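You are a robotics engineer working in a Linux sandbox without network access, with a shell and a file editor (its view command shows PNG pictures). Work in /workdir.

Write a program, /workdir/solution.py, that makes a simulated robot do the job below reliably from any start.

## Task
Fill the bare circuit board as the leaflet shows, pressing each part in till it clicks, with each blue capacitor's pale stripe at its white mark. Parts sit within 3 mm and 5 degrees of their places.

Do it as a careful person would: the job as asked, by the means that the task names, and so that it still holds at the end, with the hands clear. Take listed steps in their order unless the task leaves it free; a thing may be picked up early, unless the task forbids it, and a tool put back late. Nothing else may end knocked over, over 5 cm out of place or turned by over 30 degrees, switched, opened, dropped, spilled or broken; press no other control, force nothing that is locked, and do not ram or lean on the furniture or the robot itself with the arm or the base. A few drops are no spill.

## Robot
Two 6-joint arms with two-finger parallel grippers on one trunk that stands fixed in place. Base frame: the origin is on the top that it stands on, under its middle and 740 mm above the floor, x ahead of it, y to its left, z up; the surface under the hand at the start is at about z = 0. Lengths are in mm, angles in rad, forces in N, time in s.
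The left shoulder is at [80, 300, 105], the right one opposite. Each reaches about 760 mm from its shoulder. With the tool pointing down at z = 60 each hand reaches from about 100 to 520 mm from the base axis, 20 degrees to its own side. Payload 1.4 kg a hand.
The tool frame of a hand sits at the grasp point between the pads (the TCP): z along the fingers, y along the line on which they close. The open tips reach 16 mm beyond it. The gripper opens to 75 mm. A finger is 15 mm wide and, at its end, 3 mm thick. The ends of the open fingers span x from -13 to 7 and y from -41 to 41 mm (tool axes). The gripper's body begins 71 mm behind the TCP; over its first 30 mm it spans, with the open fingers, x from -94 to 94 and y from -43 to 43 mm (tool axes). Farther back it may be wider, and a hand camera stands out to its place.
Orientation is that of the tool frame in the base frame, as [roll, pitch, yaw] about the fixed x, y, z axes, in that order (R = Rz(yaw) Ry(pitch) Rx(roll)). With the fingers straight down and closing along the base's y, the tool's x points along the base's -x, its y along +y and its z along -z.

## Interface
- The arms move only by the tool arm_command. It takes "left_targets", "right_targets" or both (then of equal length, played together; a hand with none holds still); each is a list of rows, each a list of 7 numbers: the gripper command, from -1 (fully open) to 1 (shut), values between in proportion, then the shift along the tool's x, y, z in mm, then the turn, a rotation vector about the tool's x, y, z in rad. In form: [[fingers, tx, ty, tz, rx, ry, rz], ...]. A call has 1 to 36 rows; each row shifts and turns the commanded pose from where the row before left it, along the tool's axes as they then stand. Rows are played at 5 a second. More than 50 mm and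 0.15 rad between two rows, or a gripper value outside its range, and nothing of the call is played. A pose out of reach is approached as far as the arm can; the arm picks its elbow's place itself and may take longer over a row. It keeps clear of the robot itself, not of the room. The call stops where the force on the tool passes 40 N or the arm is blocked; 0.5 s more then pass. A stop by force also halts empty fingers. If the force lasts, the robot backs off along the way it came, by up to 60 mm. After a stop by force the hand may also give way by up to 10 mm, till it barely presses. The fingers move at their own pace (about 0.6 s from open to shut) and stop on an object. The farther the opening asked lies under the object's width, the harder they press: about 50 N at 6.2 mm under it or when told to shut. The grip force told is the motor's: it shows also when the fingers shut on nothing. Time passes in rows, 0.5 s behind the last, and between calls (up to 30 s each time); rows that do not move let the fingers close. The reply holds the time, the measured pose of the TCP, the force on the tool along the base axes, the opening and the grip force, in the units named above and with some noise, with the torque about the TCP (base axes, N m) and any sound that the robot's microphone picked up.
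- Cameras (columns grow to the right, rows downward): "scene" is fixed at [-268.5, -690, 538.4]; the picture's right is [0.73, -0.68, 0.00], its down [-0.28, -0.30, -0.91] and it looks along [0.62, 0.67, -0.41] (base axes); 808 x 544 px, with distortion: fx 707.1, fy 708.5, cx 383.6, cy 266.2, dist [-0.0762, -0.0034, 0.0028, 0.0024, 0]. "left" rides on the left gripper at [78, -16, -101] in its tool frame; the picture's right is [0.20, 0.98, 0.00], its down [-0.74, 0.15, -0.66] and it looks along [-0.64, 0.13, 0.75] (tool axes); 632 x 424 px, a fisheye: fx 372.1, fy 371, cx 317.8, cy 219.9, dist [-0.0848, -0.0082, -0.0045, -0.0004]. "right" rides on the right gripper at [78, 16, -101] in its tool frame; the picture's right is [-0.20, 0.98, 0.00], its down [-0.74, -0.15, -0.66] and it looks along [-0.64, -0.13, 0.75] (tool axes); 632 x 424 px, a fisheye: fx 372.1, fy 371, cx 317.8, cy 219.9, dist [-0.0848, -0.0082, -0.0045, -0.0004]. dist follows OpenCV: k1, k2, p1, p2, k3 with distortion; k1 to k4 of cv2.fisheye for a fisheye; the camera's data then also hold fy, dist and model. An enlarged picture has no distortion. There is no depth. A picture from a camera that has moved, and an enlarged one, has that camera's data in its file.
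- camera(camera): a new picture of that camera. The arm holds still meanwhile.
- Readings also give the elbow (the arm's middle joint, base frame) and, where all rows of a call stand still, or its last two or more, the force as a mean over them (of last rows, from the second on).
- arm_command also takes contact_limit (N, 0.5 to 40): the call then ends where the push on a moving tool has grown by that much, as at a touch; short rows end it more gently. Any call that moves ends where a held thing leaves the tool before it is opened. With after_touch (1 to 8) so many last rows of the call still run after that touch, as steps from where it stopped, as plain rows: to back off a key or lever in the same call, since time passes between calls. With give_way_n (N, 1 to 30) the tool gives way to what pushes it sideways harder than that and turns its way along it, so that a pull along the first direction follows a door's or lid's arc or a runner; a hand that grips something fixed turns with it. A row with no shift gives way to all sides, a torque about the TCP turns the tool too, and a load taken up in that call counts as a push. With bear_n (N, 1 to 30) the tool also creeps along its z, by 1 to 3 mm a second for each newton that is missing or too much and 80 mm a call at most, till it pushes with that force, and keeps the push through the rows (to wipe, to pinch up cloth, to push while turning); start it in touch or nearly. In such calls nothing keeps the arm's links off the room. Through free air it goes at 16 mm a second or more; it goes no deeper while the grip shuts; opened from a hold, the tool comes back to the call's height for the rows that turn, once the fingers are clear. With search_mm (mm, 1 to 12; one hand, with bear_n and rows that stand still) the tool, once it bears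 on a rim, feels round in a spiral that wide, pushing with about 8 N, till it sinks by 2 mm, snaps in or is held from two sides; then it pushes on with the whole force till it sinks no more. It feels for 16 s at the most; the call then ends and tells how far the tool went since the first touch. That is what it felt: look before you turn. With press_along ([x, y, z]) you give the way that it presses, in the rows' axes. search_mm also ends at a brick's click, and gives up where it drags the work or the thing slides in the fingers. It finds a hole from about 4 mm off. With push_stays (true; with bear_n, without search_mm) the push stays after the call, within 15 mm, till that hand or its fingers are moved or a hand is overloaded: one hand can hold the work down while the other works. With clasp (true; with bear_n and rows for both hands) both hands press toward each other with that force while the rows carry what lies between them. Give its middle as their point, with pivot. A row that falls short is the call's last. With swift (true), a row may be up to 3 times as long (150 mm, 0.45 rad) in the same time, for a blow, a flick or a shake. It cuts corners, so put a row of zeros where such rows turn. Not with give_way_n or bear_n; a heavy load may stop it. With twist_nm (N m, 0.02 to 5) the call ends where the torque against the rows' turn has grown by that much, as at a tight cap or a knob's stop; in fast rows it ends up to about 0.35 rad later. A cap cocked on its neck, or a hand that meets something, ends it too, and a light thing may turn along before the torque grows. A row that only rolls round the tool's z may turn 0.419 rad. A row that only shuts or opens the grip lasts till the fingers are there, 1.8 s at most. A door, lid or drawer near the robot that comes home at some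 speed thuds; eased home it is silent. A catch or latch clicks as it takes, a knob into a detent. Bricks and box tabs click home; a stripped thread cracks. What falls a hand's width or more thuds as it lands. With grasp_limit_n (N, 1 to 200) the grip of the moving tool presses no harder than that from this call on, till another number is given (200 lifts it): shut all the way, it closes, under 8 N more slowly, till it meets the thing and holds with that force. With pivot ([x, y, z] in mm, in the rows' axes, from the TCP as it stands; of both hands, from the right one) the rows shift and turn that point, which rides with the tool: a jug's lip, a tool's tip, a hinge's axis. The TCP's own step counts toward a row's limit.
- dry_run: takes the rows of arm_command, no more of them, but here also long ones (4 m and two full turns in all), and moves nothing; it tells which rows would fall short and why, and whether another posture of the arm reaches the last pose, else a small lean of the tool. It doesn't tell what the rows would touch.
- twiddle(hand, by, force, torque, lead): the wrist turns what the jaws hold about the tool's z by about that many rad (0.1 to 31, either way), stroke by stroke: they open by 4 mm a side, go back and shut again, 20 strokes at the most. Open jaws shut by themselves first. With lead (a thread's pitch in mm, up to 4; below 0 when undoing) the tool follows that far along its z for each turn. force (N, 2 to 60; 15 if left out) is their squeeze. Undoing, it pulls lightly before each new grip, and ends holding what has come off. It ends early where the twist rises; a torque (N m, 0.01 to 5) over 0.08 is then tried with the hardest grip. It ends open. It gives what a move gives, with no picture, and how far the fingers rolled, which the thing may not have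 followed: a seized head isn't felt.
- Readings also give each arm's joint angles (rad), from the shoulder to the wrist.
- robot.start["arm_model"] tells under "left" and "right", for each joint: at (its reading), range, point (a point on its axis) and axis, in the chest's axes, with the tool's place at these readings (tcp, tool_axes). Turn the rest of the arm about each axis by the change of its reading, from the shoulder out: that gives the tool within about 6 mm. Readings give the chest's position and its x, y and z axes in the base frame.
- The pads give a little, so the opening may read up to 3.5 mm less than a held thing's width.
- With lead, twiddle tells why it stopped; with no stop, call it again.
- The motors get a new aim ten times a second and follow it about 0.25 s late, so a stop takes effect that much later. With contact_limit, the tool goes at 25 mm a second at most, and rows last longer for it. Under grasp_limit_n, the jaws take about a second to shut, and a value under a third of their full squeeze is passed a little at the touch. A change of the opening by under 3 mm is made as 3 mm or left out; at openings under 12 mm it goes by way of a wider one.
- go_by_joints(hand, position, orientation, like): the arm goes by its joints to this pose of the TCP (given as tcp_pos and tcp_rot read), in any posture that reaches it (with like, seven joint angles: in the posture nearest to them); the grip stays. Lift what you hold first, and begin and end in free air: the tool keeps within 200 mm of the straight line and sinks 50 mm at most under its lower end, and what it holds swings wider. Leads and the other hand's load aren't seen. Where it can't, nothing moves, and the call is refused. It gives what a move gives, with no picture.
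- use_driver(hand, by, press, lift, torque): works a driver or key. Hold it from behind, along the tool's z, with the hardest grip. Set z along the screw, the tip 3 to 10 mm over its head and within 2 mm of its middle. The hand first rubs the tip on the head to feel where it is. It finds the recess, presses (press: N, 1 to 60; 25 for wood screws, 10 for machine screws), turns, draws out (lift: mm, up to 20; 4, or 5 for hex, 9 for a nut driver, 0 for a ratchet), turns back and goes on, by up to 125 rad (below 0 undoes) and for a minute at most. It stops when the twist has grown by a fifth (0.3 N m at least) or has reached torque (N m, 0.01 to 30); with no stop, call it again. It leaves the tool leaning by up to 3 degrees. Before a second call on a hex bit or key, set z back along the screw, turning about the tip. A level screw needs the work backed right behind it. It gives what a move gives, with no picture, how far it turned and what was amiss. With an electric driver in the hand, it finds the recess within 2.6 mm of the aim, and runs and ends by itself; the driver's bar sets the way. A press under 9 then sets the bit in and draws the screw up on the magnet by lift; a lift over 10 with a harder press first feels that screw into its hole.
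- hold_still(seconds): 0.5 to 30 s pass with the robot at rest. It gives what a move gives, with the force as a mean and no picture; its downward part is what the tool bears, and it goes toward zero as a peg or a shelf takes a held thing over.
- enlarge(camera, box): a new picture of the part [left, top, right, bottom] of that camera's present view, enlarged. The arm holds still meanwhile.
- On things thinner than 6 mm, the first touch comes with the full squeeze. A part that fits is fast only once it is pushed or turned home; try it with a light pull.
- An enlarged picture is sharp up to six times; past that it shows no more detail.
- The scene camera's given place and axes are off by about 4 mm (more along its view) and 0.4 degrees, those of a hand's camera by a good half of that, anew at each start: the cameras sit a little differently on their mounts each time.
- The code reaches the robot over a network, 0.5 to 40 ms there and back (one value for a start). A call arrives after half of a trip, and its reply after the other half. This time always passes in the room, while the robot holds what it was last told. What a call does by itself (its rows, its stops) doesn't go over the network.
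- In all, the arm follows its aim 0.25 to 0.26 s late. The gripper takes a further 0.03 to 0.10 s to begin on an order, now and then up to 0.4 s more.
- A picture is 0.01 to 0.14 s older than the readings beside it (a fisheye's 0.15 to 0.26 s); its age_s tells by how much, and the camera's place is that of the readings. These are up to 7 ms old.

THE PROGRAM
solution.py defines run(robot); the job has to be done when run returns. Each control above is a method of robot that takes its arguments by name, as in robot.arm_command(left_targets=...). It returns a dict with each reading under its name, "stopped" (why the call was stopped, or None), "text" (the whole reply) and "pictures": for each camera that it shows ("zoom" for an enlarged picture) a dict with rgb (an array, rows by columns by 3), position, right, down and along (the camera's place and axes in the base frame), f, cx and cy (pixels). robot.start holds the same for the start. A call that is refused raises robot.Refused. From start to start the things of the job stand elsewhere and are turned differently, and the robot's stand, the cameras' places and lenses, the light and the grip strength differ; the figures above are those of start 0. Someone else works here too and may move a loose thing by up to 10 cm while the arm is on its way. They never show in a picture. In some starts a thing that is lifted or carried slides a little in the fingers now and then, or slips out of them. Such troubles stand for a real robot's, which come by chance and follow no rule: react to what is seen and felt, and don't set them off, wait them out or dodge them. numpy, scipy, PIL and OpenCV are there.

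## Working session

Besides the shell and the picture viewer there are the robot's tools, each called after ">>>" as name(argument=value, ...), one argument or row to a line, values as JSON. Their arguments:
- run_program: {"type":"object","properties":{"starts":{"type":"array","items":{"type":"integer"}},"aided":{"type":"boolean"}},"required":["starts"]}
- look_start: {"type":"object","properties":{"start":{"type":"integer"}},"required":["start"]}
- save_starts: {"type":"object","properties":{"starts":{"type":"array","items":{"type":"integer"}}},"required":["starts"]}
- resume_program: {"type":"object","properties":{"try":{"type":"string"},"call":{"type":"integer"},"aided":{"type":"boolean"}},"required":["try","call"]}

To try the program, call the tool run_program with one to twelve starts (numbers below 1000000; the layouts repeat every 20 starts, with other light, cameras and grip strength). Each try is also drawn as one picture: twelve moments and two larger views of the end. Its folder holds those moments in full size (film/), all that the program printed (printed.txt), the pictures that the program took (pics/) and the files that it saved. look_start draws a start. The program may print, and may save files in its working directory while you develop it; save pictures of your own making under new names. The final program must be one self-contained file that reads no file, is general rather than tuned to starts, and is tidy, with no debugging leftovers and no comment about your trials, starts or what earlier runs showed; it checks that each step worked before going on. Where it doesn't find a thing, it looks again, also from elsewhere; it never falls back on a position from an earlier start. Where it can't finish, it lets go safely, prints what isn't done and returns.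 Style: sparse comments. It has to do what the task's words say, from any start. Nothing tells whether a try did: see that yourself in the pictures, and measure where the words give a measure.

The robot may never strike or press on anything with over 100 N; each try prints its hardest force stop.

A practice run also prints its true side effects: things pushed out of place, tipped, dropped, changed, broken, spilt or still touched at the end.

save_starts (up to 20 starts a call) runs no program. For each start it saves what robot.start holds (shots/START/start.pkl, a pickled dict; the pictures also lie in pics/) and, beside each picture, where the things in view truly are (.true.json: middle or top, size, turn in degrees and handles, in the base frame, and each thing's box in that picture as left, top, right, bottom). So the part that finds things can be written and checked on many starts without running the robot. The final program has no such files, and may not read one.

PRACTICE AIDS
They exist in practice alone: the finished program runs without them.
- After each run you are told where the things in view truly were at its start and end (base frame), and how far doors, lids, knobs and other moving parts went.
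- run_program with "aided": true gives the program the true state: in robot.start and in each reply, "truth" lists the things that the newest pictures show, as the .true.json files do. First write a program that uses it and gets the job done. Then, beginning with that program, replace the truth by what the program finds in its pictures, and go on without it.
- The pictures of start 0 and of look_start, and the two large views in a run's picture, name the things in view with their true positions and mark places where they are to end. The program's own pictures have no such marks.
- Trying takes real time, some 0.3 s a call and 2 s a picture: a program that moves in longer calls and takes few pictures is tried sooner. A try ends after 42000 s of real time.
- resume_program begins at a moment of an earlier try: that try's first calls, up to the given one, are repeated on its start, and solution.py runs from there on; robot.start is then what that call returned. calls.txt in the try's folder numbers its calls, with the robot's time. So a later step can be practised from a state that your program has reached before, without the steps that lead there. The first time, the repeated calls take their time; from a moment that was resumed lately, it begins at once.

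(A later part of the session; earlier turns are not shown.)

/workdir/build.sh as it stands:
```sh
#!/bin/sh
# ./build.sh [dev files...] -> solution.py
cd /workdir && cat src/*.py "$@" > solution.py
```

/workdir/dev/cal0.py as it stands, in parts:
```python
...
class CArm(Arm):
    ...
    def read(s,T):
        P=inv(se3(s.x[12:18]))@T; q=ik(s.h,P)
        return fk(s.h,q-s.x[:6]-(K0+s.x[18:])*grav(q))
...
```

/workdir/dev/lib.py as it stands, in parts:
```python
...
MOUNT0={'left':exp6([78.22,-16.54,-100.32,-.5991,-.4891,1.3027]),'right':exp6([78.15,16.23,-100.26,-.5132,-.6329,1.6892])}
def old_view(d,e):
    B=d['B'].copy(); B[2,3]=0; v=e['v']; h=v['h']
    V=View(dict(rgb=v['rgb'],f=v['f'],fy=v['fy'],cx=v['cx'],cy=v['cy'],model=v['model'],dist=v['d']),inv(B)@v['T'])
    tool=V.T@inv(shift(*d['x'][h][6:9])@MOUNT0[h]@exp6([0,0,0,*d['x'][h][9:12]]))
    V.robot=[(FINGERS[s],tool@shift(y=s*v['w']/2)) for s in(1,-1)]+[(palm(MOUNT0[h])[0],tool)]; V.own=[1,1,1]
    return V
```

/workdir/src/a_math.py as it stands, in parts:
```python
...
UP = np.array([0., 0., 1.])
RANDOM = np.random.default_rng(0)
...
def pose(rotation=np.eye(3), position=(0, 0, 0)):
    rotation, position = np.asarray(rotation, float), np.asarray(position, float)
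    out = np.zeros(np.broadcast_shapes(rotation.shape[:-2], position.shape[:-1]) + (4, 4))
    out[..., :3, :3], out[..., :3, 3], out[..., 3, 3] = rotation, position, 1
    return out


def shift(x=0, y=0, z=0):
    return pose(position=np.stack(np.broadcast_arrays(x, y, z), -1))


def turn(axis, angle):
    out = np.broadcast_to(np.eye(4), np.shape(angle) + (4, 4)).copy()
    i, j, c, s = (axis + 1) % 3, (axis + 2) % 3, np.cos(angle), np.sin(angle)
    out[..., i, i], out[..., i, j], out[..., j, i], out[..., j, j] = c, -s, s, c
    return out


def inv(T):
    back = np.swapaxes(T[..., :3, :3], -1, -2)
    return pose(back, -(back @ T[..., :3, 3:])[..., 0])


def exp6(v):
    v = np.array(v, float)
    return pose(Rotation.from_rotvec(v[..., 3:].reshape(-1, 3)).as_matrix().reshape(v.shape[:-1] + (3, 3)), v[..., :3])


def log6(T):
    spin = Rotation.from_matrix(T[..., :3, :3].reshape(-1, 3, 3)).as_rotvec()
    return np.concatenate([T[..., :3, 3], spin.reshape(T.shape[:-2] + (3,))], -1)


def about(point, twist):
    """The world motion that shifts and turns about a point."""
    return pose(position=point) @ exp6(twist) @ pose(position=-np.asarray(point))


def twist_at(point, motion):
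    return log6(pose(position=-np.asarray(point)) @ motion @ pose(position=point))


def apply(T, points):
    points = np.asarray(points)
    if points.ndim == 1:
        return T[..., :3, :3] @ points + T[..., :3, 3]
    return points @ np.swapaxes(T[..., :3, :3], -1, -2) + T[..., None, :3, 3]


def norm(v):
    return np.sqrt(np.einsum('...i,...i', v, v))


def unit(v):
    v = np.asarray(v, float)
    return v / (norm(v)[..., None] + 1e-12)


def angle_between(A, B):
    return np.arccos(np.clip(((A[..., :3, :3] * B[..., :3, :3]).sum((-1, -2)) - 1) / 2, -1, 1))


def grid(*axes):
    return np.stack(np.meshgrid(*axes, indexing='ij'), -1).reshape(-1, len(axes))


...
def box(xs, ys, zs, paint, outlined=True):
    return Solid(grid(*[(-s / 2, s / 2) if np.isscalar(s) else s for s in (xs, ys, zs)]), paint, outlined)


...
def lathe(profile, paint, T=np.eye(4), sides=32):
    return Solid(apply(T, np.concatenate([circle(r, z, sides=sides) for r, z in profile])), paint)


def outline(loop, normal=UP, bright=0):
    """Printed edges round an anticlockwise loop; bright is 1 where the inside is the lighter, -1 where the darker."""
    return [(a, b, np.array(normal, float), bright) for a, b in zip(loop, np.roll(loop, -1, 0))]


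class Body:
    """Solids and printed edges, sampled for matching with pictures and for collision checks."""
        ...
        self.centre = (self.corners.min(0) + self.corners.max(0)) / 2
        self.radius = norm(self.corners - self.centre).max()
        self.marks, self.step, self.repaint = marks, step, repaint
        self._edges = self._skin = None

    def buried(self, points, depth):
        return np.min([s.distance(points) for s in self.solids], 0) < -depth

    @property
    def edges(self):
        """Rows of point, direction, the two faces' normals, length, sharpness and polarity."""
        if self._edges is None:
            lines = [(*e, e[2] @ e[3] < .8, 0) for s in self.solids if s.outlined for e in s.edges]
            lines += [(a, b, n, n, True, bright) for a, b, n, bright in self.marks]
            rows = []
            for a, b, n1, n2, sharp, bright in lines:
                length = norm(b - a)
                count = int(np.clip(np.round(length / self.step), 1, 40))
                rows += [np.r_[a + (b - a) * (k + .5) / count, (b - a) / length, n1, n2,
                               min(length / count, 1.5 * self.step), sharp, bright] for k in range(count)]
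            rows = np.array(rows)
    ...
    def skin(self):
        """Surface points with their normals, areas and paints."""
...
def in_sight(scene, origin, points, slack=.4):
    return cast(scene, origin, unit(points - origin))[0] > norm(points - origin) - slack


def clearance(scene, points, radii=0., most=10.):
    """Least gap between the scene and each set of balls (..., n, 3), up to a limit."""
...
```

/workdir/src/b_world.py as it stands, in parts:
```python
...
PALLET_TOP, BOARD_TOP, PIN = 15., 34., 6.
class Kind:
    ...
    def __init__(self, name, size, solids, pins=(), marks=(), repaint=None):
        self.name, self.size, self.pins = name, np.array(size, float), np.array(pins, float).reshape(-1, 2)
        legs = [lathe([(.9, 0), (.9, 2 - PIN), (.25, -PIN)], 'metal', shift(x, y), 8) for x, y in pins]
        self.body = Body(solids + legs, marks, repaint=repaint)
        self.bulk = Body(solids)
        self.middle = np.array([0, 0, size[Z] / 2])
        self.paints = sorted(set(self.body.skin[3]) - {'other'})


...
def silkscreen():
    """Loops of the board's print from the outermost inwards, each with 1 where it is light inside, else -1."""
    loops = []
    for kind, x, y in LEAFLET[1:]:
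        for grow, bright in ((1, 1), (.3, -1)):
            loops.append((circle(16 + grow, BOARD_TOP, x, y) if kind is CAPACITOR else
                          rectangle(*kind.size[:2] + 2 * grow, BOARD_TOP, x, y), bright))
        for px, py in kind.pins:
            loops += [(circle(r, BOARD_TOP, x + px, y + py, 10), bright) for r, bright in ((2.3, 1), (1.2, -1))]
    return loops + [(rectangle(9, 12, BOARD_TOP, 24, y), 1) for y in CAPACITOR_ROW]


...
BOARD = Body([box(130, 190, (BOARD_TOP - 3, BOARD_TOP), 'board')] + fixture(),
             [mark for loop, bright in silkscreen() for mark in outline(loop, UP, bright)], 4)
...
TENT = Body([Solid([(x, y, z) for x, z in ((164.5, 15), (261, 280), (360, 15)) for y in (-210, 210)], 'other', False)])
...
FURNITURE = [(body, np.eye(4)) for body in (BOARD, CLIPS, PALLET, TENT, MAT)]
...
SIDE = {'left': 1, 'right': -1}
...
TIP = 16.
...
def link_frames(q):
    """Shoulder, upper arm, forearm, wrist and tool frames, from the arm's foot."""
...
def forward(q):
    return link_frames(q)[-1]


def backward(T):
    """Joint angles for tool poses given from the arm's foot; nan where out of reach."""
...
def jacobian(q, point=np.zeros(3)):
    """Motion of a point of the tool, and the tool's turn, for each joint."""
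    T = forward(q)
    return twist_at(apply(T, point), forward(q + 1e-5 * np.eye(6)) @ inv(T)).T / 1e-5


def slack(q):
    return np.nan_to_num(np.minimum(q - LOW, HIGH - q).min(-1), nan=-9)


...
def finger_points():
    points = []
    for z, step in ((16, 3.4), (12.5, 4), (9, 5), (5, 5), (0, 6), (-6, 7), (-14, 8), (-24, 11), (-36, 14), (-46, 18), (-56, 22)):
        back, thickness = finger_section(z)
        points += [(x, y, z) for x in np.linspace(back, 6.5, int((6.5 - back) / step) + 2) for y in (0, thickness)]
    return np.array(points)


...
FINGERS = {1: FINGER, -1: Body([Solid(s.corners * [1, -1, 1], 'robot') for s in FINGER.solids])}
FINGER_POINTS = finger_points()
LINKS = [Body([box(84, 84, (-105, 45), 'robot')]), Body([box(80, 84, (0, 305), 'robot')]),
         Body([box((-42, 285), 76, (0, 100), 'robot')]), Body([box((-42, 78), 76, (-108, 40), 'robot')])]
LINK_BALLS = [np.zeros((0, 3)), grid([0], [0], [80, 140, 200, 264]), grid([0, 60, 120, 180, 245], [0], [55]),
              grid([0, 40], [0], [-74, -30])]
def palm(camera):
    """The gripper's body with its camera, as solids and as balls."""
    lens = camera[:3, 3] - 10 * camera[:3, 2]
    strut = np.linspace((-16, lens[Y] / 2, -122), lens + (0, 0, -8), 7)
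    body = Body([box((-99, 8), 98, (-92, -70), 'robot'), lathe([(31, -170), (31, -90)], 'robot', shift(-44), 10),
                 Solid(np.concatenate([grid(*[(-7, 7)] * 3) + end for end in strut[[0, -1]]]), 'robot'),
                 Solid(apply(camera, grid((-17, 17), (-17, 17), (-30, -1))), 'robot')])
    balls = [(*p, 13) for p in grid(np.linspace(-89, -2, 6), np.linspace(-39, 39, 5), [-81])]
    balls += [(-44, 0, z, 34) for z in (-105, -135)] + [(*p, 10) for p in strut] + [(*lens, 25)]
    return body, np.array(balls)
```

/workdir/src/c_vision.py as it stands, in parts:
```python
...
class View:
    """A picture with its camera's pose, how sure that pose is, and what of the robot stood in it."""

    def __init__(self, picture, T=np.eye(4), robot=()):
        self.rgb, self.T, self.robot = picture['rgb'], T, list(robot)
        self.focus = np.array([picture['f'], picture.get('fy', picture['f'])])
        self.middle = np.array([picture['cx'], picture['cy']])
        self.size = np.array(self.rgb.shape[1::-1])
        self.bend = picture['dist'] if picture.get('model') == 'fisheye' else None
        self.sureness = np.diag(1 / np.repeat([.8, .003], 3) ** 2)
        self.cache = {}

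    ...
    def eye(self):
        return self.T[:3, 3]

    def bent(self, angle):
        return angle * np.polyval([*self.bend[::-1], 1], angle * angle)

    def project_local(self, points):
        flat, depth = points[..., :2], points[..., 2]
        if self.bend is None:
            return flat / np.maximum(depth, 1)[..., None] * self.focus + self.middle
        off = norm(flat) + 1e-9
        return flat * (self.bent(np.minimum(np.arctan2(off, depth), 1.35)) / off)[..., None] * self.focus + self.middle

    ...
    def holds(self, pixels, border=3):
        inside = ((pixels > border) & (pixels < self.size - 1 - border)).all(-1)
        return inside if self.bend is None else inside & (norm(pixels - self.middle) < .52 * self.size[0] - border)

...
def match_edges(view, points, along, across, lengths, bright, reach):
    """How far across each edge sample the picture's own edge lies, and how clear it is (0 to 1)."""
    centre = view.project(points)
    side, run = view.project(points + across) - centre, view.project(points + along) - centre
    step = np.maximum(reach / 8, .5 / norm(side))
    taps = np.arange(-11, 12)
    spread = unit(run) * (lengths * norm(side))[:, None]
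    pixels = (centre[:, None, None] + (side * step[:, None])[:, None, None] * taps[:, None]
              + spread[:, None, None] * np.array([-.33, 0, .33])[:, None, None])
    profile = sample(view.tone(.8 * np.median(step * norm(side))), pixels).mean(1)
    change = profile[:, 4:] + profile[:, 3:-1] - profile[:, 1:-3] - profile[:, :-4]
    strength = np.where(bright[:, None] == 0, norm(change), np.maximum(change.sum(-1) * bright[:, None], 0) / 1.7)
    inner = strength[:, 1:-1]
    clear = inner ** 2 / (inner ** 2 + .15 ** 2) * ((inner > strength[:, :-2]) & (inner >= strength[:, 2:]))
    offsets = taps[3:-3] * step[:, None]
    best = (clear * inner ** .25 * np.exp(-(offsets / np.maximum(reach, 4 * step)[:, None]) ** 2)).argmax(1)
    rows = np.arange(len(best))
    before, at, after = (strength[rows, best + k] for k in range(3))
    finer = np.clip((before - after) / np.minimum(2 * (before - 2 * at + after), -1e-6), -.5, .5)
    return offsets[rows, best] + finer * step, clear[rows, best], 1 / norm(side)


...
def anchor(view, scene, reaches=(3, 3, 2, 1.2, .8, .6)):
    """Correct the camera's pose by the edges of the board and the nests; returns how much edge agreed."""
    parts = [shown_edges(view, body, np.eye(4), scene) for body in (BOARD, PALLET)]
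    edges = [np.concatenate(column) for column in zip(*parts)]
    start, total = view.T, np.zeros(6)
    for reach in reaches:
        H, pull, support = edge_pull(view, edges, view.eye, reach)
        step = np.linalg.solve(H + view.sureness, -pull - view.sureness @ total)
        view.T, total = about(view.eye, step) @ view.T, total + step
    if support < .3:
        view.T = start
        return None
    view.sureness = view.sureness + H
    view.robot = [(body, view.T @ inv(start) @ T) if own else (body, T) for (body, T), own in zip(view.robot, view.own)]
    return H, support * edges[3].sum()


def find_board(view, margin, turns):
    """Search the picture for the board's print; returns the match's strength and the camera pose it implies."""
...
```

View /workdir/a.png

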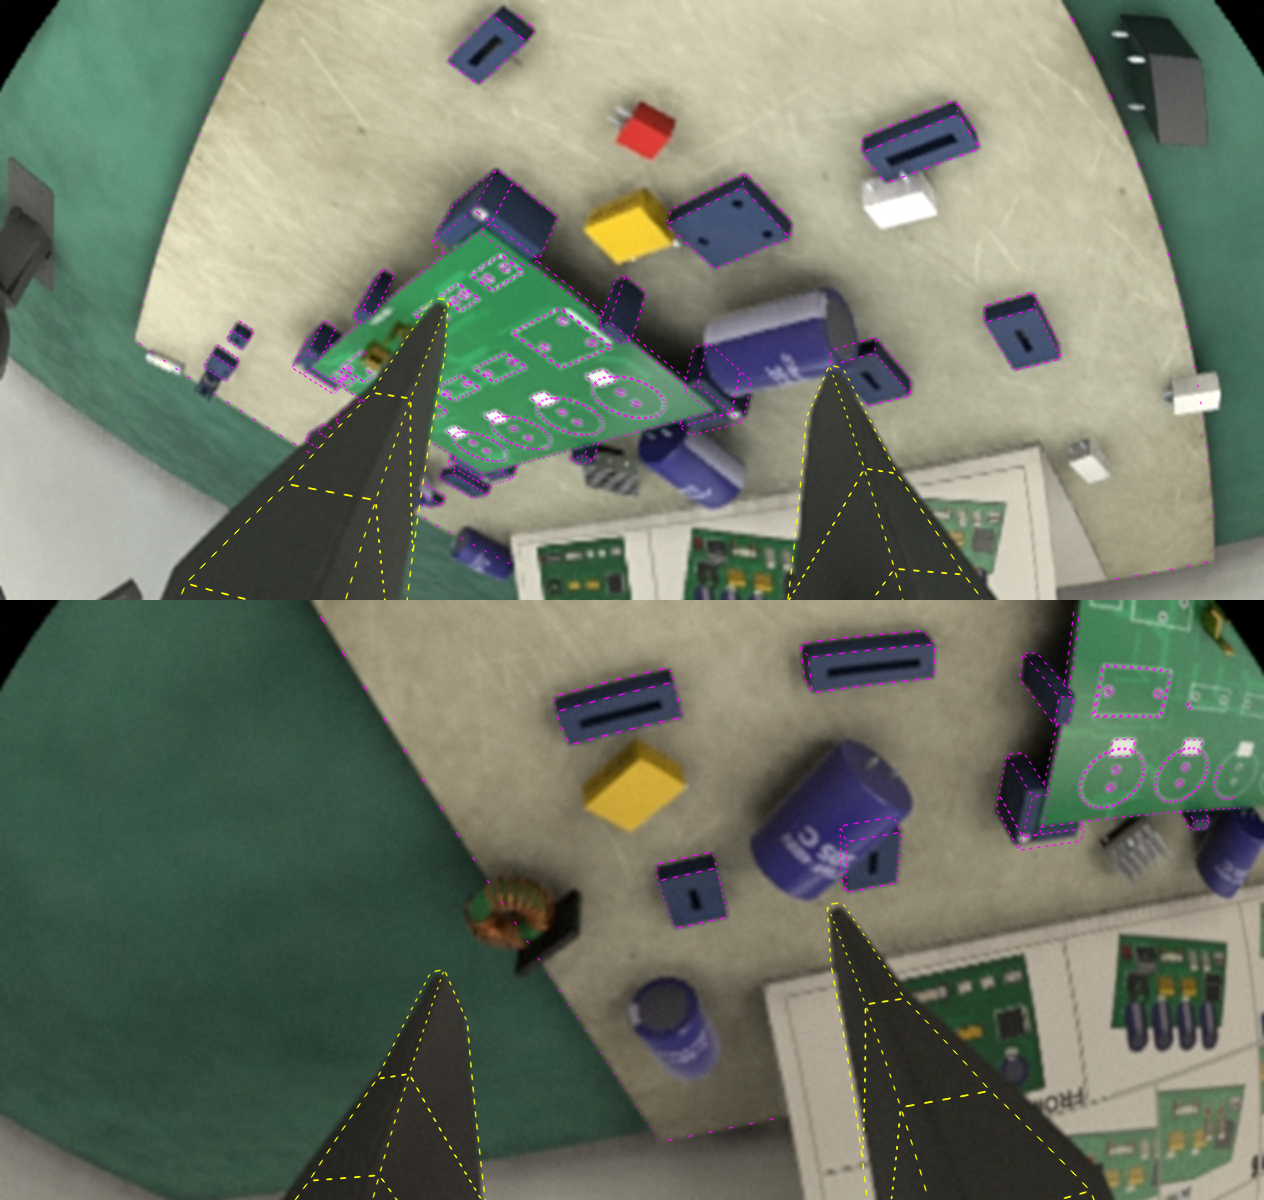

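```bash
cd /workdir && python3 - <<'E'
import re
p='src/c_vision.py'; s=open(p).read()
s=s.replace("np.maximum(change.sum(-1) * bright[:, None], 0) / 1.7)","np.maximum(change.sum(-1) * np.sign(bright)[:, None], 0) / 1.7)")
s=s.replace("""    return offsets[rows, best] + finer * step, clear[rows, best], 1 / norm(side)
""","""    smear = np.sign(bright) * np.hypot(bright, np.hypot(1 / norm(side), 1.2 * step)) - bright
    return offsets[rows, best] + finer * step + smear, clear[rows, best], 1 / norm(side)
""")
s=s.replace("""    view.robot = [(body, view.T @ inv(start) @ T) if own else (body, T) for (body, T), own in zip(view.robot, view.own)]
""","")
s=s.replace("""    def __init__(self, picture, T=np.eye(4), robot=()):
        self.rgb, self.T, self.robot = picture['rgb'], T, list(robot)
""","""    def __init__(self, picture, T=np.eye(4), riding=(), standing=()):
        self.rgb, self.T, self.riding, self.standing = picture['rgb'], T, list(riding), list(standing)
""")
s=s.replace("""    def bent(self, angle):""","""    @property
    def robot(self):
        return [(body, self.T @ T) for body, T in self.riding] + self.standing

    def bent(self, angle):""")
open(p,'w').write(s)
p='src/b_world.py'; s=open(p).read()
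s=s.replace('''each with 1 where it is light inside, else -1."""''','''each with its light band's half width (below 0: outside it)."""''')
s=s.replace("((1, 1), (.3, -1))","((1, .35), (.3, -.35))").replace("((2.3, 1), (1.2, -1))","((2.3, .55), (1.2, -.55))").replace("BOARD_TOP, 24, y), 1)","BOARD_TOP, 24, y), 4.5)")
open(p,'w').write(s)
p='src/a_math.py'; s=open(p).read()
s=s.replace("bright is 1 where the inside is the lighter, -1 where the darker.","bright is above 0 where the inside is the lighter.")
open(p,'w').write(s)
p='dev/lib.py'; s=open(p).read()
s=s.replace("V.robot=[(FINGERS[s],tool@shift(y=s*v['w']/2)) for s in(1,-1)]+[(palm(MOUNT0[h])[0],tool)]; V.own=[1,1,1]","tool=inv(V.T)@tool; V.riding=[(FINGERS[s],tool@shift(y=s*v['w']/2)) for s in(1,-1)]+[(palm(MOUNT0[h])[0],tool)]")
open(p,'w').write(s)
E
cat > src/e_arm.py <<'E'


# ---------------------------------------------------------------- the arms

OPEN = 75.
SAG = np.array([0, .7, -1, 5, 5, 0]) * 1e-3
ERROR_SPREAD = np.r_[[.04] * 6, [2] * 3, [.005] * 3, 150, 150, 4, .01, .01, .2, [1e-3] * 3, 5e-3, 5e-3, 1e-3]
UNMODELLED = np.diag(np.repeat([.4, .0015], 3) ** 2)
ROOM = Body([lathe([(60, 0), (60, 75)], 'other', sides=10), box(60, 60, (0, 700), 'other'),
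             box((780, 900), 2000, (0, 900), 'other'), box((0, 900), (580, 900), (0, 220), 'other')])


class Setback(Exception):
    """A step did not work out; the job looks again and goes on from what it then finds."""


def weight_torques(q):
    upper = q[..., 1]
    fore = upper + q[..., 2] - np.pi / 2
    hand = fore + q[..., 3] - np.pi / 2
    wrist = -(.87 + .88 * np.cos(q[..., 4])) * np.sin(hand)
    elbow = wrist + 5.4 * np.cos(fore) + 1.6 * np.sin(fore)
    return np.stack([0 * upper, elbow + 9.1 * np.sin(upper), elbow, wrist, -.6 * np.sin(q[..., 4]) * np.cos(hand), 0 * upper], -1)


def between(A, B, step=20., swing=.1):
    """Poses along the straight line from A to B, without A."""
    spin = log6(inv(A) @ B)[3:]
    count = int(max(1, np.ceil(norm(B[:3, 3] - A[:3, 3]) / step), np.ceil(norm(spin) / swing)))
    share = np.arange(1, count + 1)[:, None] / count
    poses = A @ exp6(share * np.r_[0, 0, 0, spin])
    poses[:, :3, 3] = A[:3, 3] + share * (B[:3, 3] - A[:3, 3])
    return poses


def densify(path, step=40., swing=.135):
    """Joint positions along a path, without its start, close enough together to be rows."""
    out = []
    for a, b in zip(path, path[1:]):
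        poses = forward(np.linspace(a, b, 13))
        count = np.ceil(12 * max(norm(np.diff(poses[:, :3, 3], axis=0)).max() / step,
                                 angle_between(poses[1:], poses[:-1]).max() / swing, 1e-3))
        out += list(np.linspace(a, b, int(count) + 1)[1:])
    return np.array(out)


class Arm:
    """One arm: its readings, its calibration against the board, its moves and its camera."""

    def __init__(self, robot, name):
        self.robot, self.name, self.side, self.other = robot, name, SIDE[name], None
        self.foot = pose(position=np.array(robot.start['chest position']) + (60, 300 * self.side, 0))
        self.base = shift(-380) @ self.foot
        self.errors, self.doubt, self.sightings = np.zeros(24), np.diag(ERROR_SPREAD ** 2), []
        self.note(robot.start)
        self.aim, self.opening, self.load = self.q, OPEN, None
        picture = robot.start['pictures'][name]
        axes = Rotation.from_matrix(np.array([picture[k] for k in ('right', 'down', 'along')]).T).as_matrix()
        self.mount = inv(self.foot @ forward(self.q)) @ pose(axes, picture['position'])
        self.palm, self.palm_balls = palm(self.mount)
        self.wide = View(picture)

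    def note(self, reply):
        j = reply[self.name + '_joint angles']
        q = np.array([-self.side * j[0], j[1], j[3], j[4], self.side * (j[5] - np.pi / 2), self.side * j[6]])
        miss = reply[self.name + '_tcp_pos'] - (self.foot @ forward(q))[:3, 3]
        self.q = q + np.linalg.pinv(jacobian(q)[:3]) @ miss
        self.width, self.force = reply[self.name + '_width'], np.array(reply[self.name + '_contact_force'])

    # -- where things truly are

    def true_joints(self, q, errors):
        return q + errors[..., :6] + (SAG + errors[..., 18:]) * weight_torques(q)

    @property
    def stand(self):
        return self.base @ exp6(self.errors[12:18])

    def tool_at(self, q):
        return self.stand @ forward(self.true_joints(q, self.errors))

    @property
    def tool(self):
        return self.tool_at(self.q)

    def lens(self, errors=None):
        errors = self.errors if errors is None else errors
        return pose(position=errors[..., 6:9]) @ self.mount @ exp6(errors[..., 6:12] * [0, 0, 0, 1, 1, 1])

    def joints_for(self, T):
        true = backward(inv(self.stand) @ T)
        q = true - self.errors[:6]
        for _ in range(2):
            q = q + true - self.true_joints(q, self.errors)
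        return q

    def camera_slopes(self, q):
        """The camera's poses at these joint readings, and how each calibration error moves them."""
        errors = self.errors + np.vstack([np.zeros(24), np.eye(24) * 1e-5])
        cameras = self.base @ exp6(errors[:, 12:18]) @ forward(self.true_joints(q[:, None], errors)) @ self.lens(errors)
        return cameras[:, 0], np.swapaxes(twist_at(cameras[:, :1, :3, 3], cameras[:, 1:] @ inv(cameras[:, :1])), 1, 2) / 1e-5

    def learn(self, view, information):
        """Fit the joint offsets, the stand and the camera's mount to all the camera poses seen so far."""
        self.sightings.append((self.q, view.T, information @ np.linalg.inv(np.eye(6) + UNMODELLED @ information)))
        q, seen, weights = map(np.array, zip(*self.sightings))
        trust = np.ones(len(q))
        for step in range(4):
            cameras, slopes = self.camera_slopes(q)
            miss = twist_at(cameras[:, :3, 3], seen @ inv(cameras))
            if step > 1:
                trust = 1 / (1 + np.einsum('ni,nij,nj->n', miss, weights, miss) / 25)
            weighted = np.swapaxes(slopes, 1, 2) @ weights * trust[:, None, None]
            self.doubt = np.linalg.inv((weighted @ slopes).sum(0) + np.diag(ERROR_SPREAD ** -2))
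            self.errors = self.errors + self.doubt @ ((weighted @ miss[..., None]).sum(0)[:, 0] - self.errors / ERROR_SPREAD ** 2)

    # -- what the arm takes up

    def hand_bodies(self, T, opening):
        return [(FINGERS[s], T @ shift(y=s * opening / 2)) for s in (1, -1)] + [(self.palm, T)]

    def bodies(self, q=None, opening=None):
        *links, tool = (self.stand @ T for T in link_frames(self.true_joints(self.q if q is None else q, self.errors)))
        links[0] = links[0] @ shift(-20)
        return list(zip(LINKS, links)) + self.hand_bodies(tool, self.width if opening is None else opening)

    def carried(self):
        return [(self.load.kind.body, self.tool @ self.load.grip)] if self.load else []

    def hand_balls(self, opening):
        fingers = [(FINGER_POINTS + (0, opening / 2, 0)) * (1, s, 1) for s in (1, -1)]
        return np.concatenate(fingers + [self.palm_balls[:, :3]]), np.r_[np.zeros(2 * len(FINGER_POINTS)), self.palm_balls[:, 3]]

    def body_gap(self, q, scene, most=15.):
        """Room that the links have in the scene, and that the hand has from its own arm."""
        frames = link_frames(self.true_joints(q, self.errors))
        balls = np.concatenate([apply(self.stand @ T, points) for T, points in zip(frames, LINK_BALLS)], -2)
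        gap = clearance(scene, balls, 52, most)
        points, radii = self.hand_balls(40)
        for body, T in zip(LINKS[:2], (frames[0] @ shift(-20), frames[1])):
            gap = np.minimum(gap, clearance([(body, np.eye(4))], apply(inv(T) @ frames[-1], points[::3]), radii[::3] + 10, most))
        return gap

    def gap(self, q, scene, most=15.):
        points, radii = self.hand_balls(max(self.opening, self.width))
        if self.load:
            extra = apply(self.load.grip, self.load.kind.points)
            points, radii = np.concatenate([points, extra]), np.r_[radii, np.zeros(len(extra))]
        return np.minimum(clearance(scene, apply(self.tool_at(q), points), radii, most), self.body_gap(q, scene, most))

    # -- moving

    def play(self, qs, **options):
        """Send joint positions as rows; returns all that the replies said."""
        text = ''
        for at in range(0, len(qs), 36):
            poses = forward(np.array([self.aim, *qs[at:at + 36]]))
            rows = [[1 - 2 * self.opening / OPEN, *row] for row in log6(inv(poses[:-1]) @ poses[1:]).tolist()]
            reply = self.robot.arm_command(**{self.name + '_targets': rows}, **options)
            self.note(reply)
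            self.other.note(reply)
            self.aim = self.q if reply['stopped'] else np.array(qs[at:at + 36][-1])
            text += reply['text']
            if reply['stopped']:
                raise Setback(f"the {self.name} arm stopped: {reply['stopped']}")
        return text

    def follow(self, path, step=40.):
        qs = list(densify([self.aim, *path], step))
        last = [self.aim, *qs][-2]
        return self.play(qs[:-1] + [.35 * last + .65 * qs[-1], .08 * last + .92 * qs[-1], qs[-1], qs[-1]])

    def glide(self, T, step=15.):
        """Go in a straight line."""
        path = self.joints_for(between(self.tool_at(self.aim), T, step))
        if slack(path).min() < 0:
            raise Setback(f'the {self.name} arm cannot go that way')
        return self.follow(path)

    def set_opening(self, opening, **options):
        self.opening = float(np.clip(opening, 0, OPEN))
        return self.play([self.aim] * 5, **options)

    def route(self, goal, scene, margin=14.):
        """Joint positions to pass on a free way to the goal, or None."""
        ends = self.gap(np.array([self.q, goal]), scene, margin)

        def free(a, b):
            qs = densify([a, b], 14, .09)
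            places = self.tool_at(qs)[:, :3, 3]
            allowed = [gap - 1 + .15 * norm(places - self.tool_at(q)[:3, 3]) for gap, q in zip(ends, (self.q, goal))]
            return (self.gap(qs, scene, margin) >= np.minimum(np.minimum(*allowed), margin - 1)).all()

        def raised(q):
            T = self.tool_at(q)
            options = [q, *self.joints_for(np.array([shift(z=50) @ T, T @ shift(z=-50)])),
                       q - (0, .15, .05, 0, 0, 0), q - (0, .35, .15, 0, 0, 0), q - (0, .6, .1, 0, 0, 0)]
            return [o for o in options if slack(o) > 0 or o is q]

        def length(path):
            return norm(np.diff([self.q, *path], axis=0) * (1, 1, 1, .5, .4, .3)).sum()

        known = {}

        def passable(path):
            for a, b in zip([self.q, *path], path):
                key = a.tobytes() + b.tobytes()
                if key not in known:
                    known[key] = np.array_equal(a, b) or free(a, b)
                if not known[key]:
                    return False
            return True

        pairs = sorted(([a, b, goal] for a in raised(self.q) for b in raised(goal)), key=length)
        detours = (self.q + goal) / 2 + RANDOM.normal(0, 1, (200, 6)) * (.4, .4, .4, .4, .4, .6) - (0, .3, .1, 0, 0, 0)
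        detours = detours[slack(detours) > .05]
        detours = detours[self.gap(detours, scene, margin) >= margin][:12]
        longer = sorted(([a, via, b, goal] for a, b, _ in pairs for via in detours), key=length)
        return next(filter(passable, pairs + longer), None)

    def travel(self, goal, scene):
        path = self.route(goal, scene)
        if path is None:
            raise Setback(f'the {self.name} arm has no free way')
        self.follow([q for q, before in zip(path, [None, *path]) if q is not before and q is not self.q])

    def settle(self, T, point=np.zeros(3), within=.7, tries=5):
        """Work against the joints' friction till a point of the tool is where the pose T has it."""
        goal = self.joints_for(T)
        for _ in range(tries):
            if norm(apply(self.tool, point) - apply(T, point)) < within and angle_between(self.tool, T) < .015:
                break
            self.play([self.aim + .75 * (goal - self.q)] * 2)
        return norm(apply(self.tool, point) - apply(T, point))

    # -- looking

    def outlooks(self, targets, distance, elevation, count=4000):
        """Joint positions that show a target above the fingers, with the direction that each looks from."""
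        around, up = RANDOM.uniform(0, 2 * np.pi, count), np.radians(RANDOM.uniform(*elevation, count))
        targets = np.atleast_2d(targets)[RANDOM.integers(len(np.atleast_2d(targets)), size=count)]
        cameras = (pose(position=targets) @ turn(Z, around) @ turn(Y, np.pi / 2 + up) @ shift(z=-RANDOM.uniform(*distance, count))
                   @ turn(Z, RANDOM.uniform(-np.pi, np.pi, count)) @ turn(Y, RANDOM.uniform(-.25, .25, count))
                   @ turn(X, -RANDOM.uniform(.28, .38, count)))
        q = self.joints_for(cameras @ inv(self.lens()))
        keep = slack(q) > .08
        return q[keep], cameras[keep]

    def look(self, point=None, radius=None):
        """A wide picture, or an enlarged one of a ball."""
        camera = self.tool @ self.lens()
        if point is None:
            picture = self.robot.camera(camera=self.name)['pictures'][self.name]
        else:
            local = apply(inv(camera), point)
            centre, half = self.wide.project_local(local), np.clip(self.wide.focus[0] * radius / norm(local), 40, 200)
            centre = np.clip(centre, half / 2, self.wide.size - half / 2)
            bounds = np.r_[np.maximum(centre - half, 0), np.minimum(centre + half, self.wide.size - 1)]
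            picture = self.robot.enlarge(camera=self.name, box=[int(v) for v in bounds])['pictures']['zoom']
        view = View(picture, camera, self.hand_bodies(inv(self.lens()), self.width)[:2] + [(RAILS, inv(self.lens()))],
                    self.bodies()[:2] + self.other.bodies())
        slopes = self.camera_slopes(self.q[None])[1][0]
        view.sureness = np.linalg.inv(slopes @ self.doubt @ slopes.T + 2 * UNMODELLED)
        view.name = self.name
        return view
E
python3 - <<'E'
p='/workdir/src/b_world.py'; s=open(p).read()
s=s.replace("""FINGER_POINTS = finger_points()
""","""FINGER_POINTS = finger_points()
RAILS = Body([box((-99, 8), 98, (-92, -70), 'robot')])
""").replace("body = Body([box((-99, 8), 98, (-92, -70), 'robot'), lathe(","body = Body([*RAILS.solids, lathe(")
s=s.replace("""        self.paints = sorted(""","""        self.points = np.concatenate([self.bulk.skin[0][::4], self.bulk.edges[::2, :3], np.c_[self.pins, -PIN + 0 * self.pins[:, 0]]])
        self.paints = sorted(""")
open(p,'w').write(s)
p='/workdir/src/c_vision.py'; s=open(p).read()
s=s.replace("self.cache = {}","self.name, self.cache = None, {}")
open(p,'w').write(s)
E
cat > src/g_cell.py <<'E'


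# ---------------------------------------------------------------- finding the parts

SEARCH_AREA = grid(np.arange(-270., 251, 20), np.arange(-420., 421, 20), [12.])


class Part:
    def __init__(self, kind, T):
        self.kind, self.T, self.grip = kind, T, None


class Cell:
    """What is known of the work place, and the looking that it comes from."""

    def __init__(self, robot):
        self.robot = robot
        self.arms = [Arm(robot, name) for name in SIDE]
        self.arms[0].other, self.arms[1].other = self.arms[::-1]
        self.loose, self.seated = [], []
        self.surveyed = False

    def things(self, without=None):
        return FURNITURE + [(part.kind.body, part.T) for part in self.loose + self.seated if part is not without]

    def fixed(self, arm):
        return [(ROOM, arm.stand @ inv(arm.foot))]

    def obstacles(self, arm, without=None):
        unseen = [] if self.surveyed else [(Body([box(1400, 1400, (0, 75), 'other')]), np.eye(4))]
        return self.things(without) + self.fixed(arm) + unseen + arm.other.bodies() + arm.other.carried()

    def park(self, arm):
        goal = np.array([.12 * arm.side, -.05, 1.45, 1., 0, 0])
        if np.abs(arm.aim - goal).max() > .02:
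            arm.travel(goal, self.obstacles(arm))

    def visit(self, arm, choices, margin=25.):
        """Go to the first of these joint positions that has room and a free way; returns its index."""
        scene = self.obstacles(arm)
        for at in range(0, min(len(choices), 400), 20):
            for index in at + np.flatnonzero(arm.gap(choices[at:at + 20], scene, margin) >= margin)[:2]:
                if arm.route(choices[index], scene) is not None:
                    arm.travel(choices[index], scene)
                    return index
        return None

    def sight(self, arm):
        """Take a wide picture and add it to the arm's calibration."""
        view = arm.look()
        agreed = anchor(view, self.things() + arm.carried() + arm.other.carried())
        if agreed and agreed[1] > 150:
            arm.learn(view, agreed[0])
        return view

    def calibrate(self, arm):
        """Look at the board from different postures till the arm's errors are known."""
        centre, views = BOARD_TOP * UP, []
        for attempt in range(16):
            found = len(arm.sightings)
            if found >= 7:
                return views
            if found:
                qs, cameras = arm.outlooks(centre, (190, 290), (42, 85))
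                slopes = arm.camera_slopes(qs[:250])[1] * np.repeat([1, 250], 3)[:, None]
                order = np.argsort(-np.einsum('nij,jk,nik->n', slopes, arm.doubt, slopes) * (1 if found > 1 else -1))
            else:
                qs, cameras = arm.outlooks(centre + RANDOM.normal(0, 20 * attempt, 3) * (1, 1, 0), (290, 340), (55, 85))
                order = np.argsort(arm.tool_at(qs)[:, X, 3] - arm.tool_at(qs)[:, Z, 3])
            if self.visit(arm, qs[order], 30 if found > 2 else 50) is None:
                continue
            view = arm.look()
            strength, view.T = find_board(view, *((40, range(-8, 9, 2)) if found else (200, range(-30, 31, 3))))
            view.sureness = np.diag(np.repeat([15, .05], 3) ** -2.)
            agreed = strength > .3 and anchor(view, self.things(), (6, 5, 4, 3, 3, 2, 2, 1.2, .8, .6))
            if agreed:
                arm.learn(view, agreed[0])
                views.append(view)
                if not arm.other.sightings:
                    arm.other.base = arm.stand @ inv(arm.foot) @ arm.other.foot
        raise Setback(f'the {arm.name} hand did not find the board')

    def covered(self, arm, cameras, points):
        """Which of the points each camera pose shows well, clear of the hand's own fingers."""
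        local = apply(inv(cameras), points)
        pixels = arm.wide.project_local(local)
        steep = (cameras[:, None, Z, 3] - points[:, Z]) > .6 * norm(local)
        fingertip = arm.wide.project_local(apply(inv(arm.lens()), TIP * UP))
        clear = pixels[..., 1] < fingertip[1] - 25 + .55 * np.maximum(np.abs(pixels[..., 0] - fingertip[0]) - 15 - 1.4 * arm.width, 0)
        return arm.wide.holds(pixels, 15) & clear & steep & (norm(local) < 380)

    def scan(self, arm, points, times=2):
        """Wide pictures that between them show the points so many times."""
        qs, cameras = arm.outlooks(points, (200, 320), (50, 88), 3000)
        keep = arm.gap(qs, self.obstacles(arm), 25) >= 25
        qs, shown = qs[keep], self.covered(arm, cameras[keep], points)
        wanted, views = times * shown.any(0).astype(float), []
        while len(qs) and (shown @ wanted).max() > min(12, .1 * len(points)):
            order = np.argsort(-(shown @ wanted))
            index = self.visit(arm, qs[order])
            if index is None:
                break
            views.append(self.sight(arm))
            wanted = np.maximum(wanted - shown[order[index]], 0)
            keep = norm(arm.tool_at(qs)[:, :3, 3] - arm.tool[:3, 3]) > 40
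            qs, shown = qs[keep], shown[keep]
        return views

    def close_up(self, arm, point, radius, before, without=None):
        """An enlarged picture of a place, from a direction unlike those of the views before."""
        qs, cameras = arm.outlooks(point, (175, 250), (38, 72))
        if not len(qs):
            return None
        directions = unit(cameras[:, :3, 3] - point)
        alike = np.max([directions @ unit(view.eye - point) for view in before] + [0 * qs[:, 0]], 0)
        order = np.argsort(3 * alike + .25 * np.abs(qs - arm.q).max(1))[:300]
        blockers = [(TENT, np.eye(4)), (BOARD, np.eye(4))] + self.things(without)[len(FURNITURE):]
        order = [i for i in order[:120] if in_sight(blockers, cameras[i, :3, 3], point[None], 12)[0]
                 and in_sight(arm.bodies(qs[i])[:2], cameras[i, :3, 3], point[None])[0]]
        if self.visit(arm, qs[order], 20) is None:
            return None
        return arm.look(point, radius)
E
cat > dev/collect.py <<'E'

import pickle,time
def pack(v): return dict(rgb=v.rgb,T=v.T,focus=v.focus,middle=v.middle,bend=v.bend,sureness=v.sureness,name=v.name,riding=[T for b,T in v.riding],standing=[T for b,T in v.standing])
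def run(robot):
    np.set_printoptions(precision=2,suppress=True,linewidth=170); cv2.setNumThreads(1)
    th=robot.start['truth']; th=th['things'] if isinstance(th,dict) else th
    B=np.array([t for t in th if t['name']=='bare board'][0]['centre'][:2]+[0]); log=[]
    c=Cell(robot)
    for a in c.arms: a.follow([a.q-(0,.15,.05,0,0,0)]); a.set_opening(0)
    for a in c.arms: c.park(a); print((a.q-a.aim)*1e3)
    for a in c.arms:
        log+=[dict(tag='cal',v=pack(v)) for v in c.calibrate(a)]
        log+=[dict(tag='scan',v=pack(v)) for v in c.scan(a,SEARCH_AREA[SEARCH_AREA[:,1]*a.side>-30])]
        for t in [t for t in th if t['size'][0]<60 and (t['centre'][1]>0)==(a.side>0)]:
            vs=[]
            for k in range(3):
                v=c.close_up(a,np.array(t['centre'])-B,max(t['size'])*.5+22,vs)
                if v is None: print('no view',t['name'],t['centre']); break
                vs.append(v); log.append(dict(tag='zoom',t=t,v=pack(v)))
        c.park(a)
        q,seen,W=map(np.array,zip(*a.sightings)); cam=a.camera_slopes(q)[0]; m=twist_at(cam[:,:3,3],seen@inv(cam))
        print(a.name,len(q),np.degrees(a.errors[:6]),a.errors[6:9],np.sqrt((m**2).mean(0))*np.repeat([1,1e3],3),round(time.process_time()))
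    pickle.dump(dict(B=B,log=log,truth=th,arms={a.name:dict(errors=a.errors,base=a.base,mount=a.mount,sightings=a.sightings) for a in c.arms}),open('log.pkl','wb'))
E
cat > dev/t.py <<'E'
exec(open('/workdir/dev/lib.py').read())
d=pickle.load(open('/workdir/runs/013_start3/log.pkl','rb'))
for n,e in enumerate(d['log']):
    if e['tag']!='wide' or not e['v']['ok']: continue
    V=old_view(d,e); T0=V.T; r=anchor(V,FURNITURE); T1=V.T
    V.T=about(V.eye,RANDOM.normal(0,1,6)*np.repeat([40,.03],3)*[1,1,.1,1,1,1])@T0; t=time.time(); s,V.T=find_board(V,200,range(-30,31,3)); t=time.time()-t
    V.sureness=np.diag(np.repeat([15, .05], 3) ** -2.); r2=anchor(V,FURNITURE,(6, 5, 4, 3, 3, 2, 2, 1.2, .8, .6))
    print(n,r and round(r[1]),twist_at(V.eye,T1@inv(T0))*[1,1,1,1e3,1e3,1e3],round(s,2),r2 and round(r2[1]),twist_at(V.eye,V.T@inv(T1))*[1,1,1,1e3,1e3,1e3],round(t,1))
class R:
    start=pickle.load(open('/workdir/shots/3/start.pkl','rb'))
c=Cell(R); a=c.arms[0]
print(a.tool_at(np.array([.12,-.05,1.45,1,0,0])))
t=time.time(); print(a.route(np.array([.12,-.05,1.45,1,0,0]),c.obstacles(a)),time.time()-t)
qs,cams=a.outlooks(BOARD_TOP*UP,(190,290),(42,85)); print(len(qs),a.wide.project_local(apply(inv(cams),BOARD_TOP*UP))[:3],cams[:3,:3,3]); t=time.time(); print((a.gap(qs,c.obstacles(a),25)>=25).sum(),time.time()-t)
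E
python3 dev/t.py
```

```text
0 2027 [-0.15 -0.34  0.    0.82 -1.01  0.53] 0.6 1983 [ 0.06 -0.18 -0.31 -0.18 -0.75 -0.18] 0.5
8 1948 [ 0.1   0.06  0.25  0.46  0.3  -0.49] 0.6 1939 [ 0.02 -0.03  0.04  0.15  0.09 -0.02] 0.5
28 2017 [ 0.13  0.21 -0.31 -1.48  1.46  0.5 ] 0.56 1964 [ 0.04 -0.03 -0.4  -1.05  0.15 -0.12] 0.4
32 966 [-0.2   0.07  0.62 -1.97  0.35  0.12] 0.36 974 [ 0.01  0.05  0.08 -0.22  0.25 -0.14] 0.4
36 2034 [ 0.51 -0.21  0.22  1.15  2.49 -0.01] 0.52 1570 [ -0.28   2.55  -0.94 -12.31  -0.97   1.07] 0.5
40 1184 [-0.38  0.03  1.22 -3.15 -0.81 -0.04] 0.41 1204 [-0.02  0.15  0.21 -0.74  0.24 -0.15] 0.5
44 2156 [-0.66  0.72  0.01 -1.15 -3.03 -0.04] 0.58 2197 [-0.17 -0.04  0.06 -0.02 -0.63 -0.17] 0.4
[[ -0.73  -0.12   0.67  45.24]
 [ -0.09   0.99   0.08 343.95]
 [ -0.67   0.    -0.74 262.5 ]
 [  0.     0.     0.     1.  ]]
[array([-0.01,  0.44,  1.32,  1.4 , -0.  ,  0.  ]), array([ 0.12, -0.05,  1.45,  1.  ,  0.  ,  0.  ]), array([ 0.12, -0.05,  1.45,  1.  ,  0.  ,  0.  ])] 0.016229629516601562
680 [[305.44  87.4 ]
 [241.75 118.3 ]
 [226.93 116.76]] [[-42.17 165.57 257.14]
 [ 61.32  37.08 219.24]
 [ -7.33 120.67 221.79]]
335 0.03594374656677246
```

```bash
cd /workdir && ./build.sh dev/collect.py
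```

```text
(no output)
```

>>> run_program(
  starts=[5],
  aided=true,
)

```text
start 5: the program ran to its end; ended at 315 s after 168 calls; force stops 0; side effects: none; picture: runs/017_start5/film.png
truly, at the start (base frame, mm): cartridge fuse middle [486.0, -225.0, 20.0], turned -123.0 degrees; white header middle [192.0, 131.0, 20.0], turned 174.0 degrees; red header middle [300.0, 2.0, 20.0], turned -58.0 degrees; film capacitor middle [288.0, 132.0, 21.0], turned -164.0 degrees; film capacitor middle [321.0, -391.0, 21.0], turned -167.0 degrees; power relay middle [254.0, 63.0, 28.0], turned 23.0 degrees; cement resistor middle [373.0, 106.0, 20.0], turned -155.0 degrees; cement resistor middle [207.0, -72.0, 20.0], turned -144.0 degrees; finned rectifier middle [237.0, -162.0, 23.0], turned 42.0 degrees; ring choke middle [270.0, -353.0, 27.0], turned 171.0 degrees; electrolytic capacitor middle [426.0, 67.0, 30.0], turned 99.0 degrees; electrolytic capacitor middle [382.0, 4.0, 30.0], turned -6.0 degrees; electrolytic capacitor middle [376.0, -347.0, 30.0], turned 41.0 degrees; electrolytic capacitor middle [456.0, -391.0, 31.0], turned -50.0 degrees; bare board middle [353.0, -120.0, 38.0], turned -90.0 degrees; board kit pallet middle [443.0, -120.0, 20.0], turned -90.0 degrees
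truly, at the end (base frame, mm): cartridge fuse middle [486.0, -225.0, 20.0], turned -123.0 degrees; white header middle [192.0, 131.0, 20.0], turned 174.0 degrees; red header middle [300.0, 2.0, 20.0], turned -58.0 degrees; film capacitor middle [288.0, 132.0, 21.0], turned -164.0 degrees; film capacitor middle [321.0, -391.0, 21.0], turned -167.0 degrees; power relay middle [254.0, 63.0, 28.0], turned 23.0 degrees; cement resistor middle [373.0, 106.0, 20.0], turned -155.0 degrees; cement resistor middle [207.0, -72.0, 20.0], turned -144.0 degrees; finned rectifier middle [237.0, -162.0, 23.0], turned 42.0 degrees; ring choke middle [270.0, -353.0, 27.0], turned 171.0 degrees; electrolytic capacitor middle [426.0, 67.0, 30.0], turned 99.0 degrees; electrolytic capacitor middle [382.0, 4.0, 30.0], turned -6.0 degrees; electrolytic capacitor middle [376.0, -347.0, 30.0], turned 41.0 degrees; electrolytic capacitor middle [456.0, -391.0, 31.0], turned -50.0 degrees; bare board middle [353.0, -120.0, 38.0], turned -90.0 degrees; leaflet middle [614.0, -120.0, 148.0], turned -90.0 degrees
[-1.98  7.72 -0.77  2.41  1.76  0.12]
[ 4.23  7.78 -3.87  6.29  1.45  0.09]
left 19 [ 0.01 -0.85  0.01 -2.74 -0.79  0.  ] [ 4.34 -0.99 -3.8 ] [0.6  0.44 0.23 1.35 1.45 2.11] 6
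right 15 [-0.01 -0.18 -0.05  1.13 -0.17 -0.7 ] [-0.99  0.94  0.7 ] [0.36 0.35 0.29 1.42 1.38 2.43] 10
```

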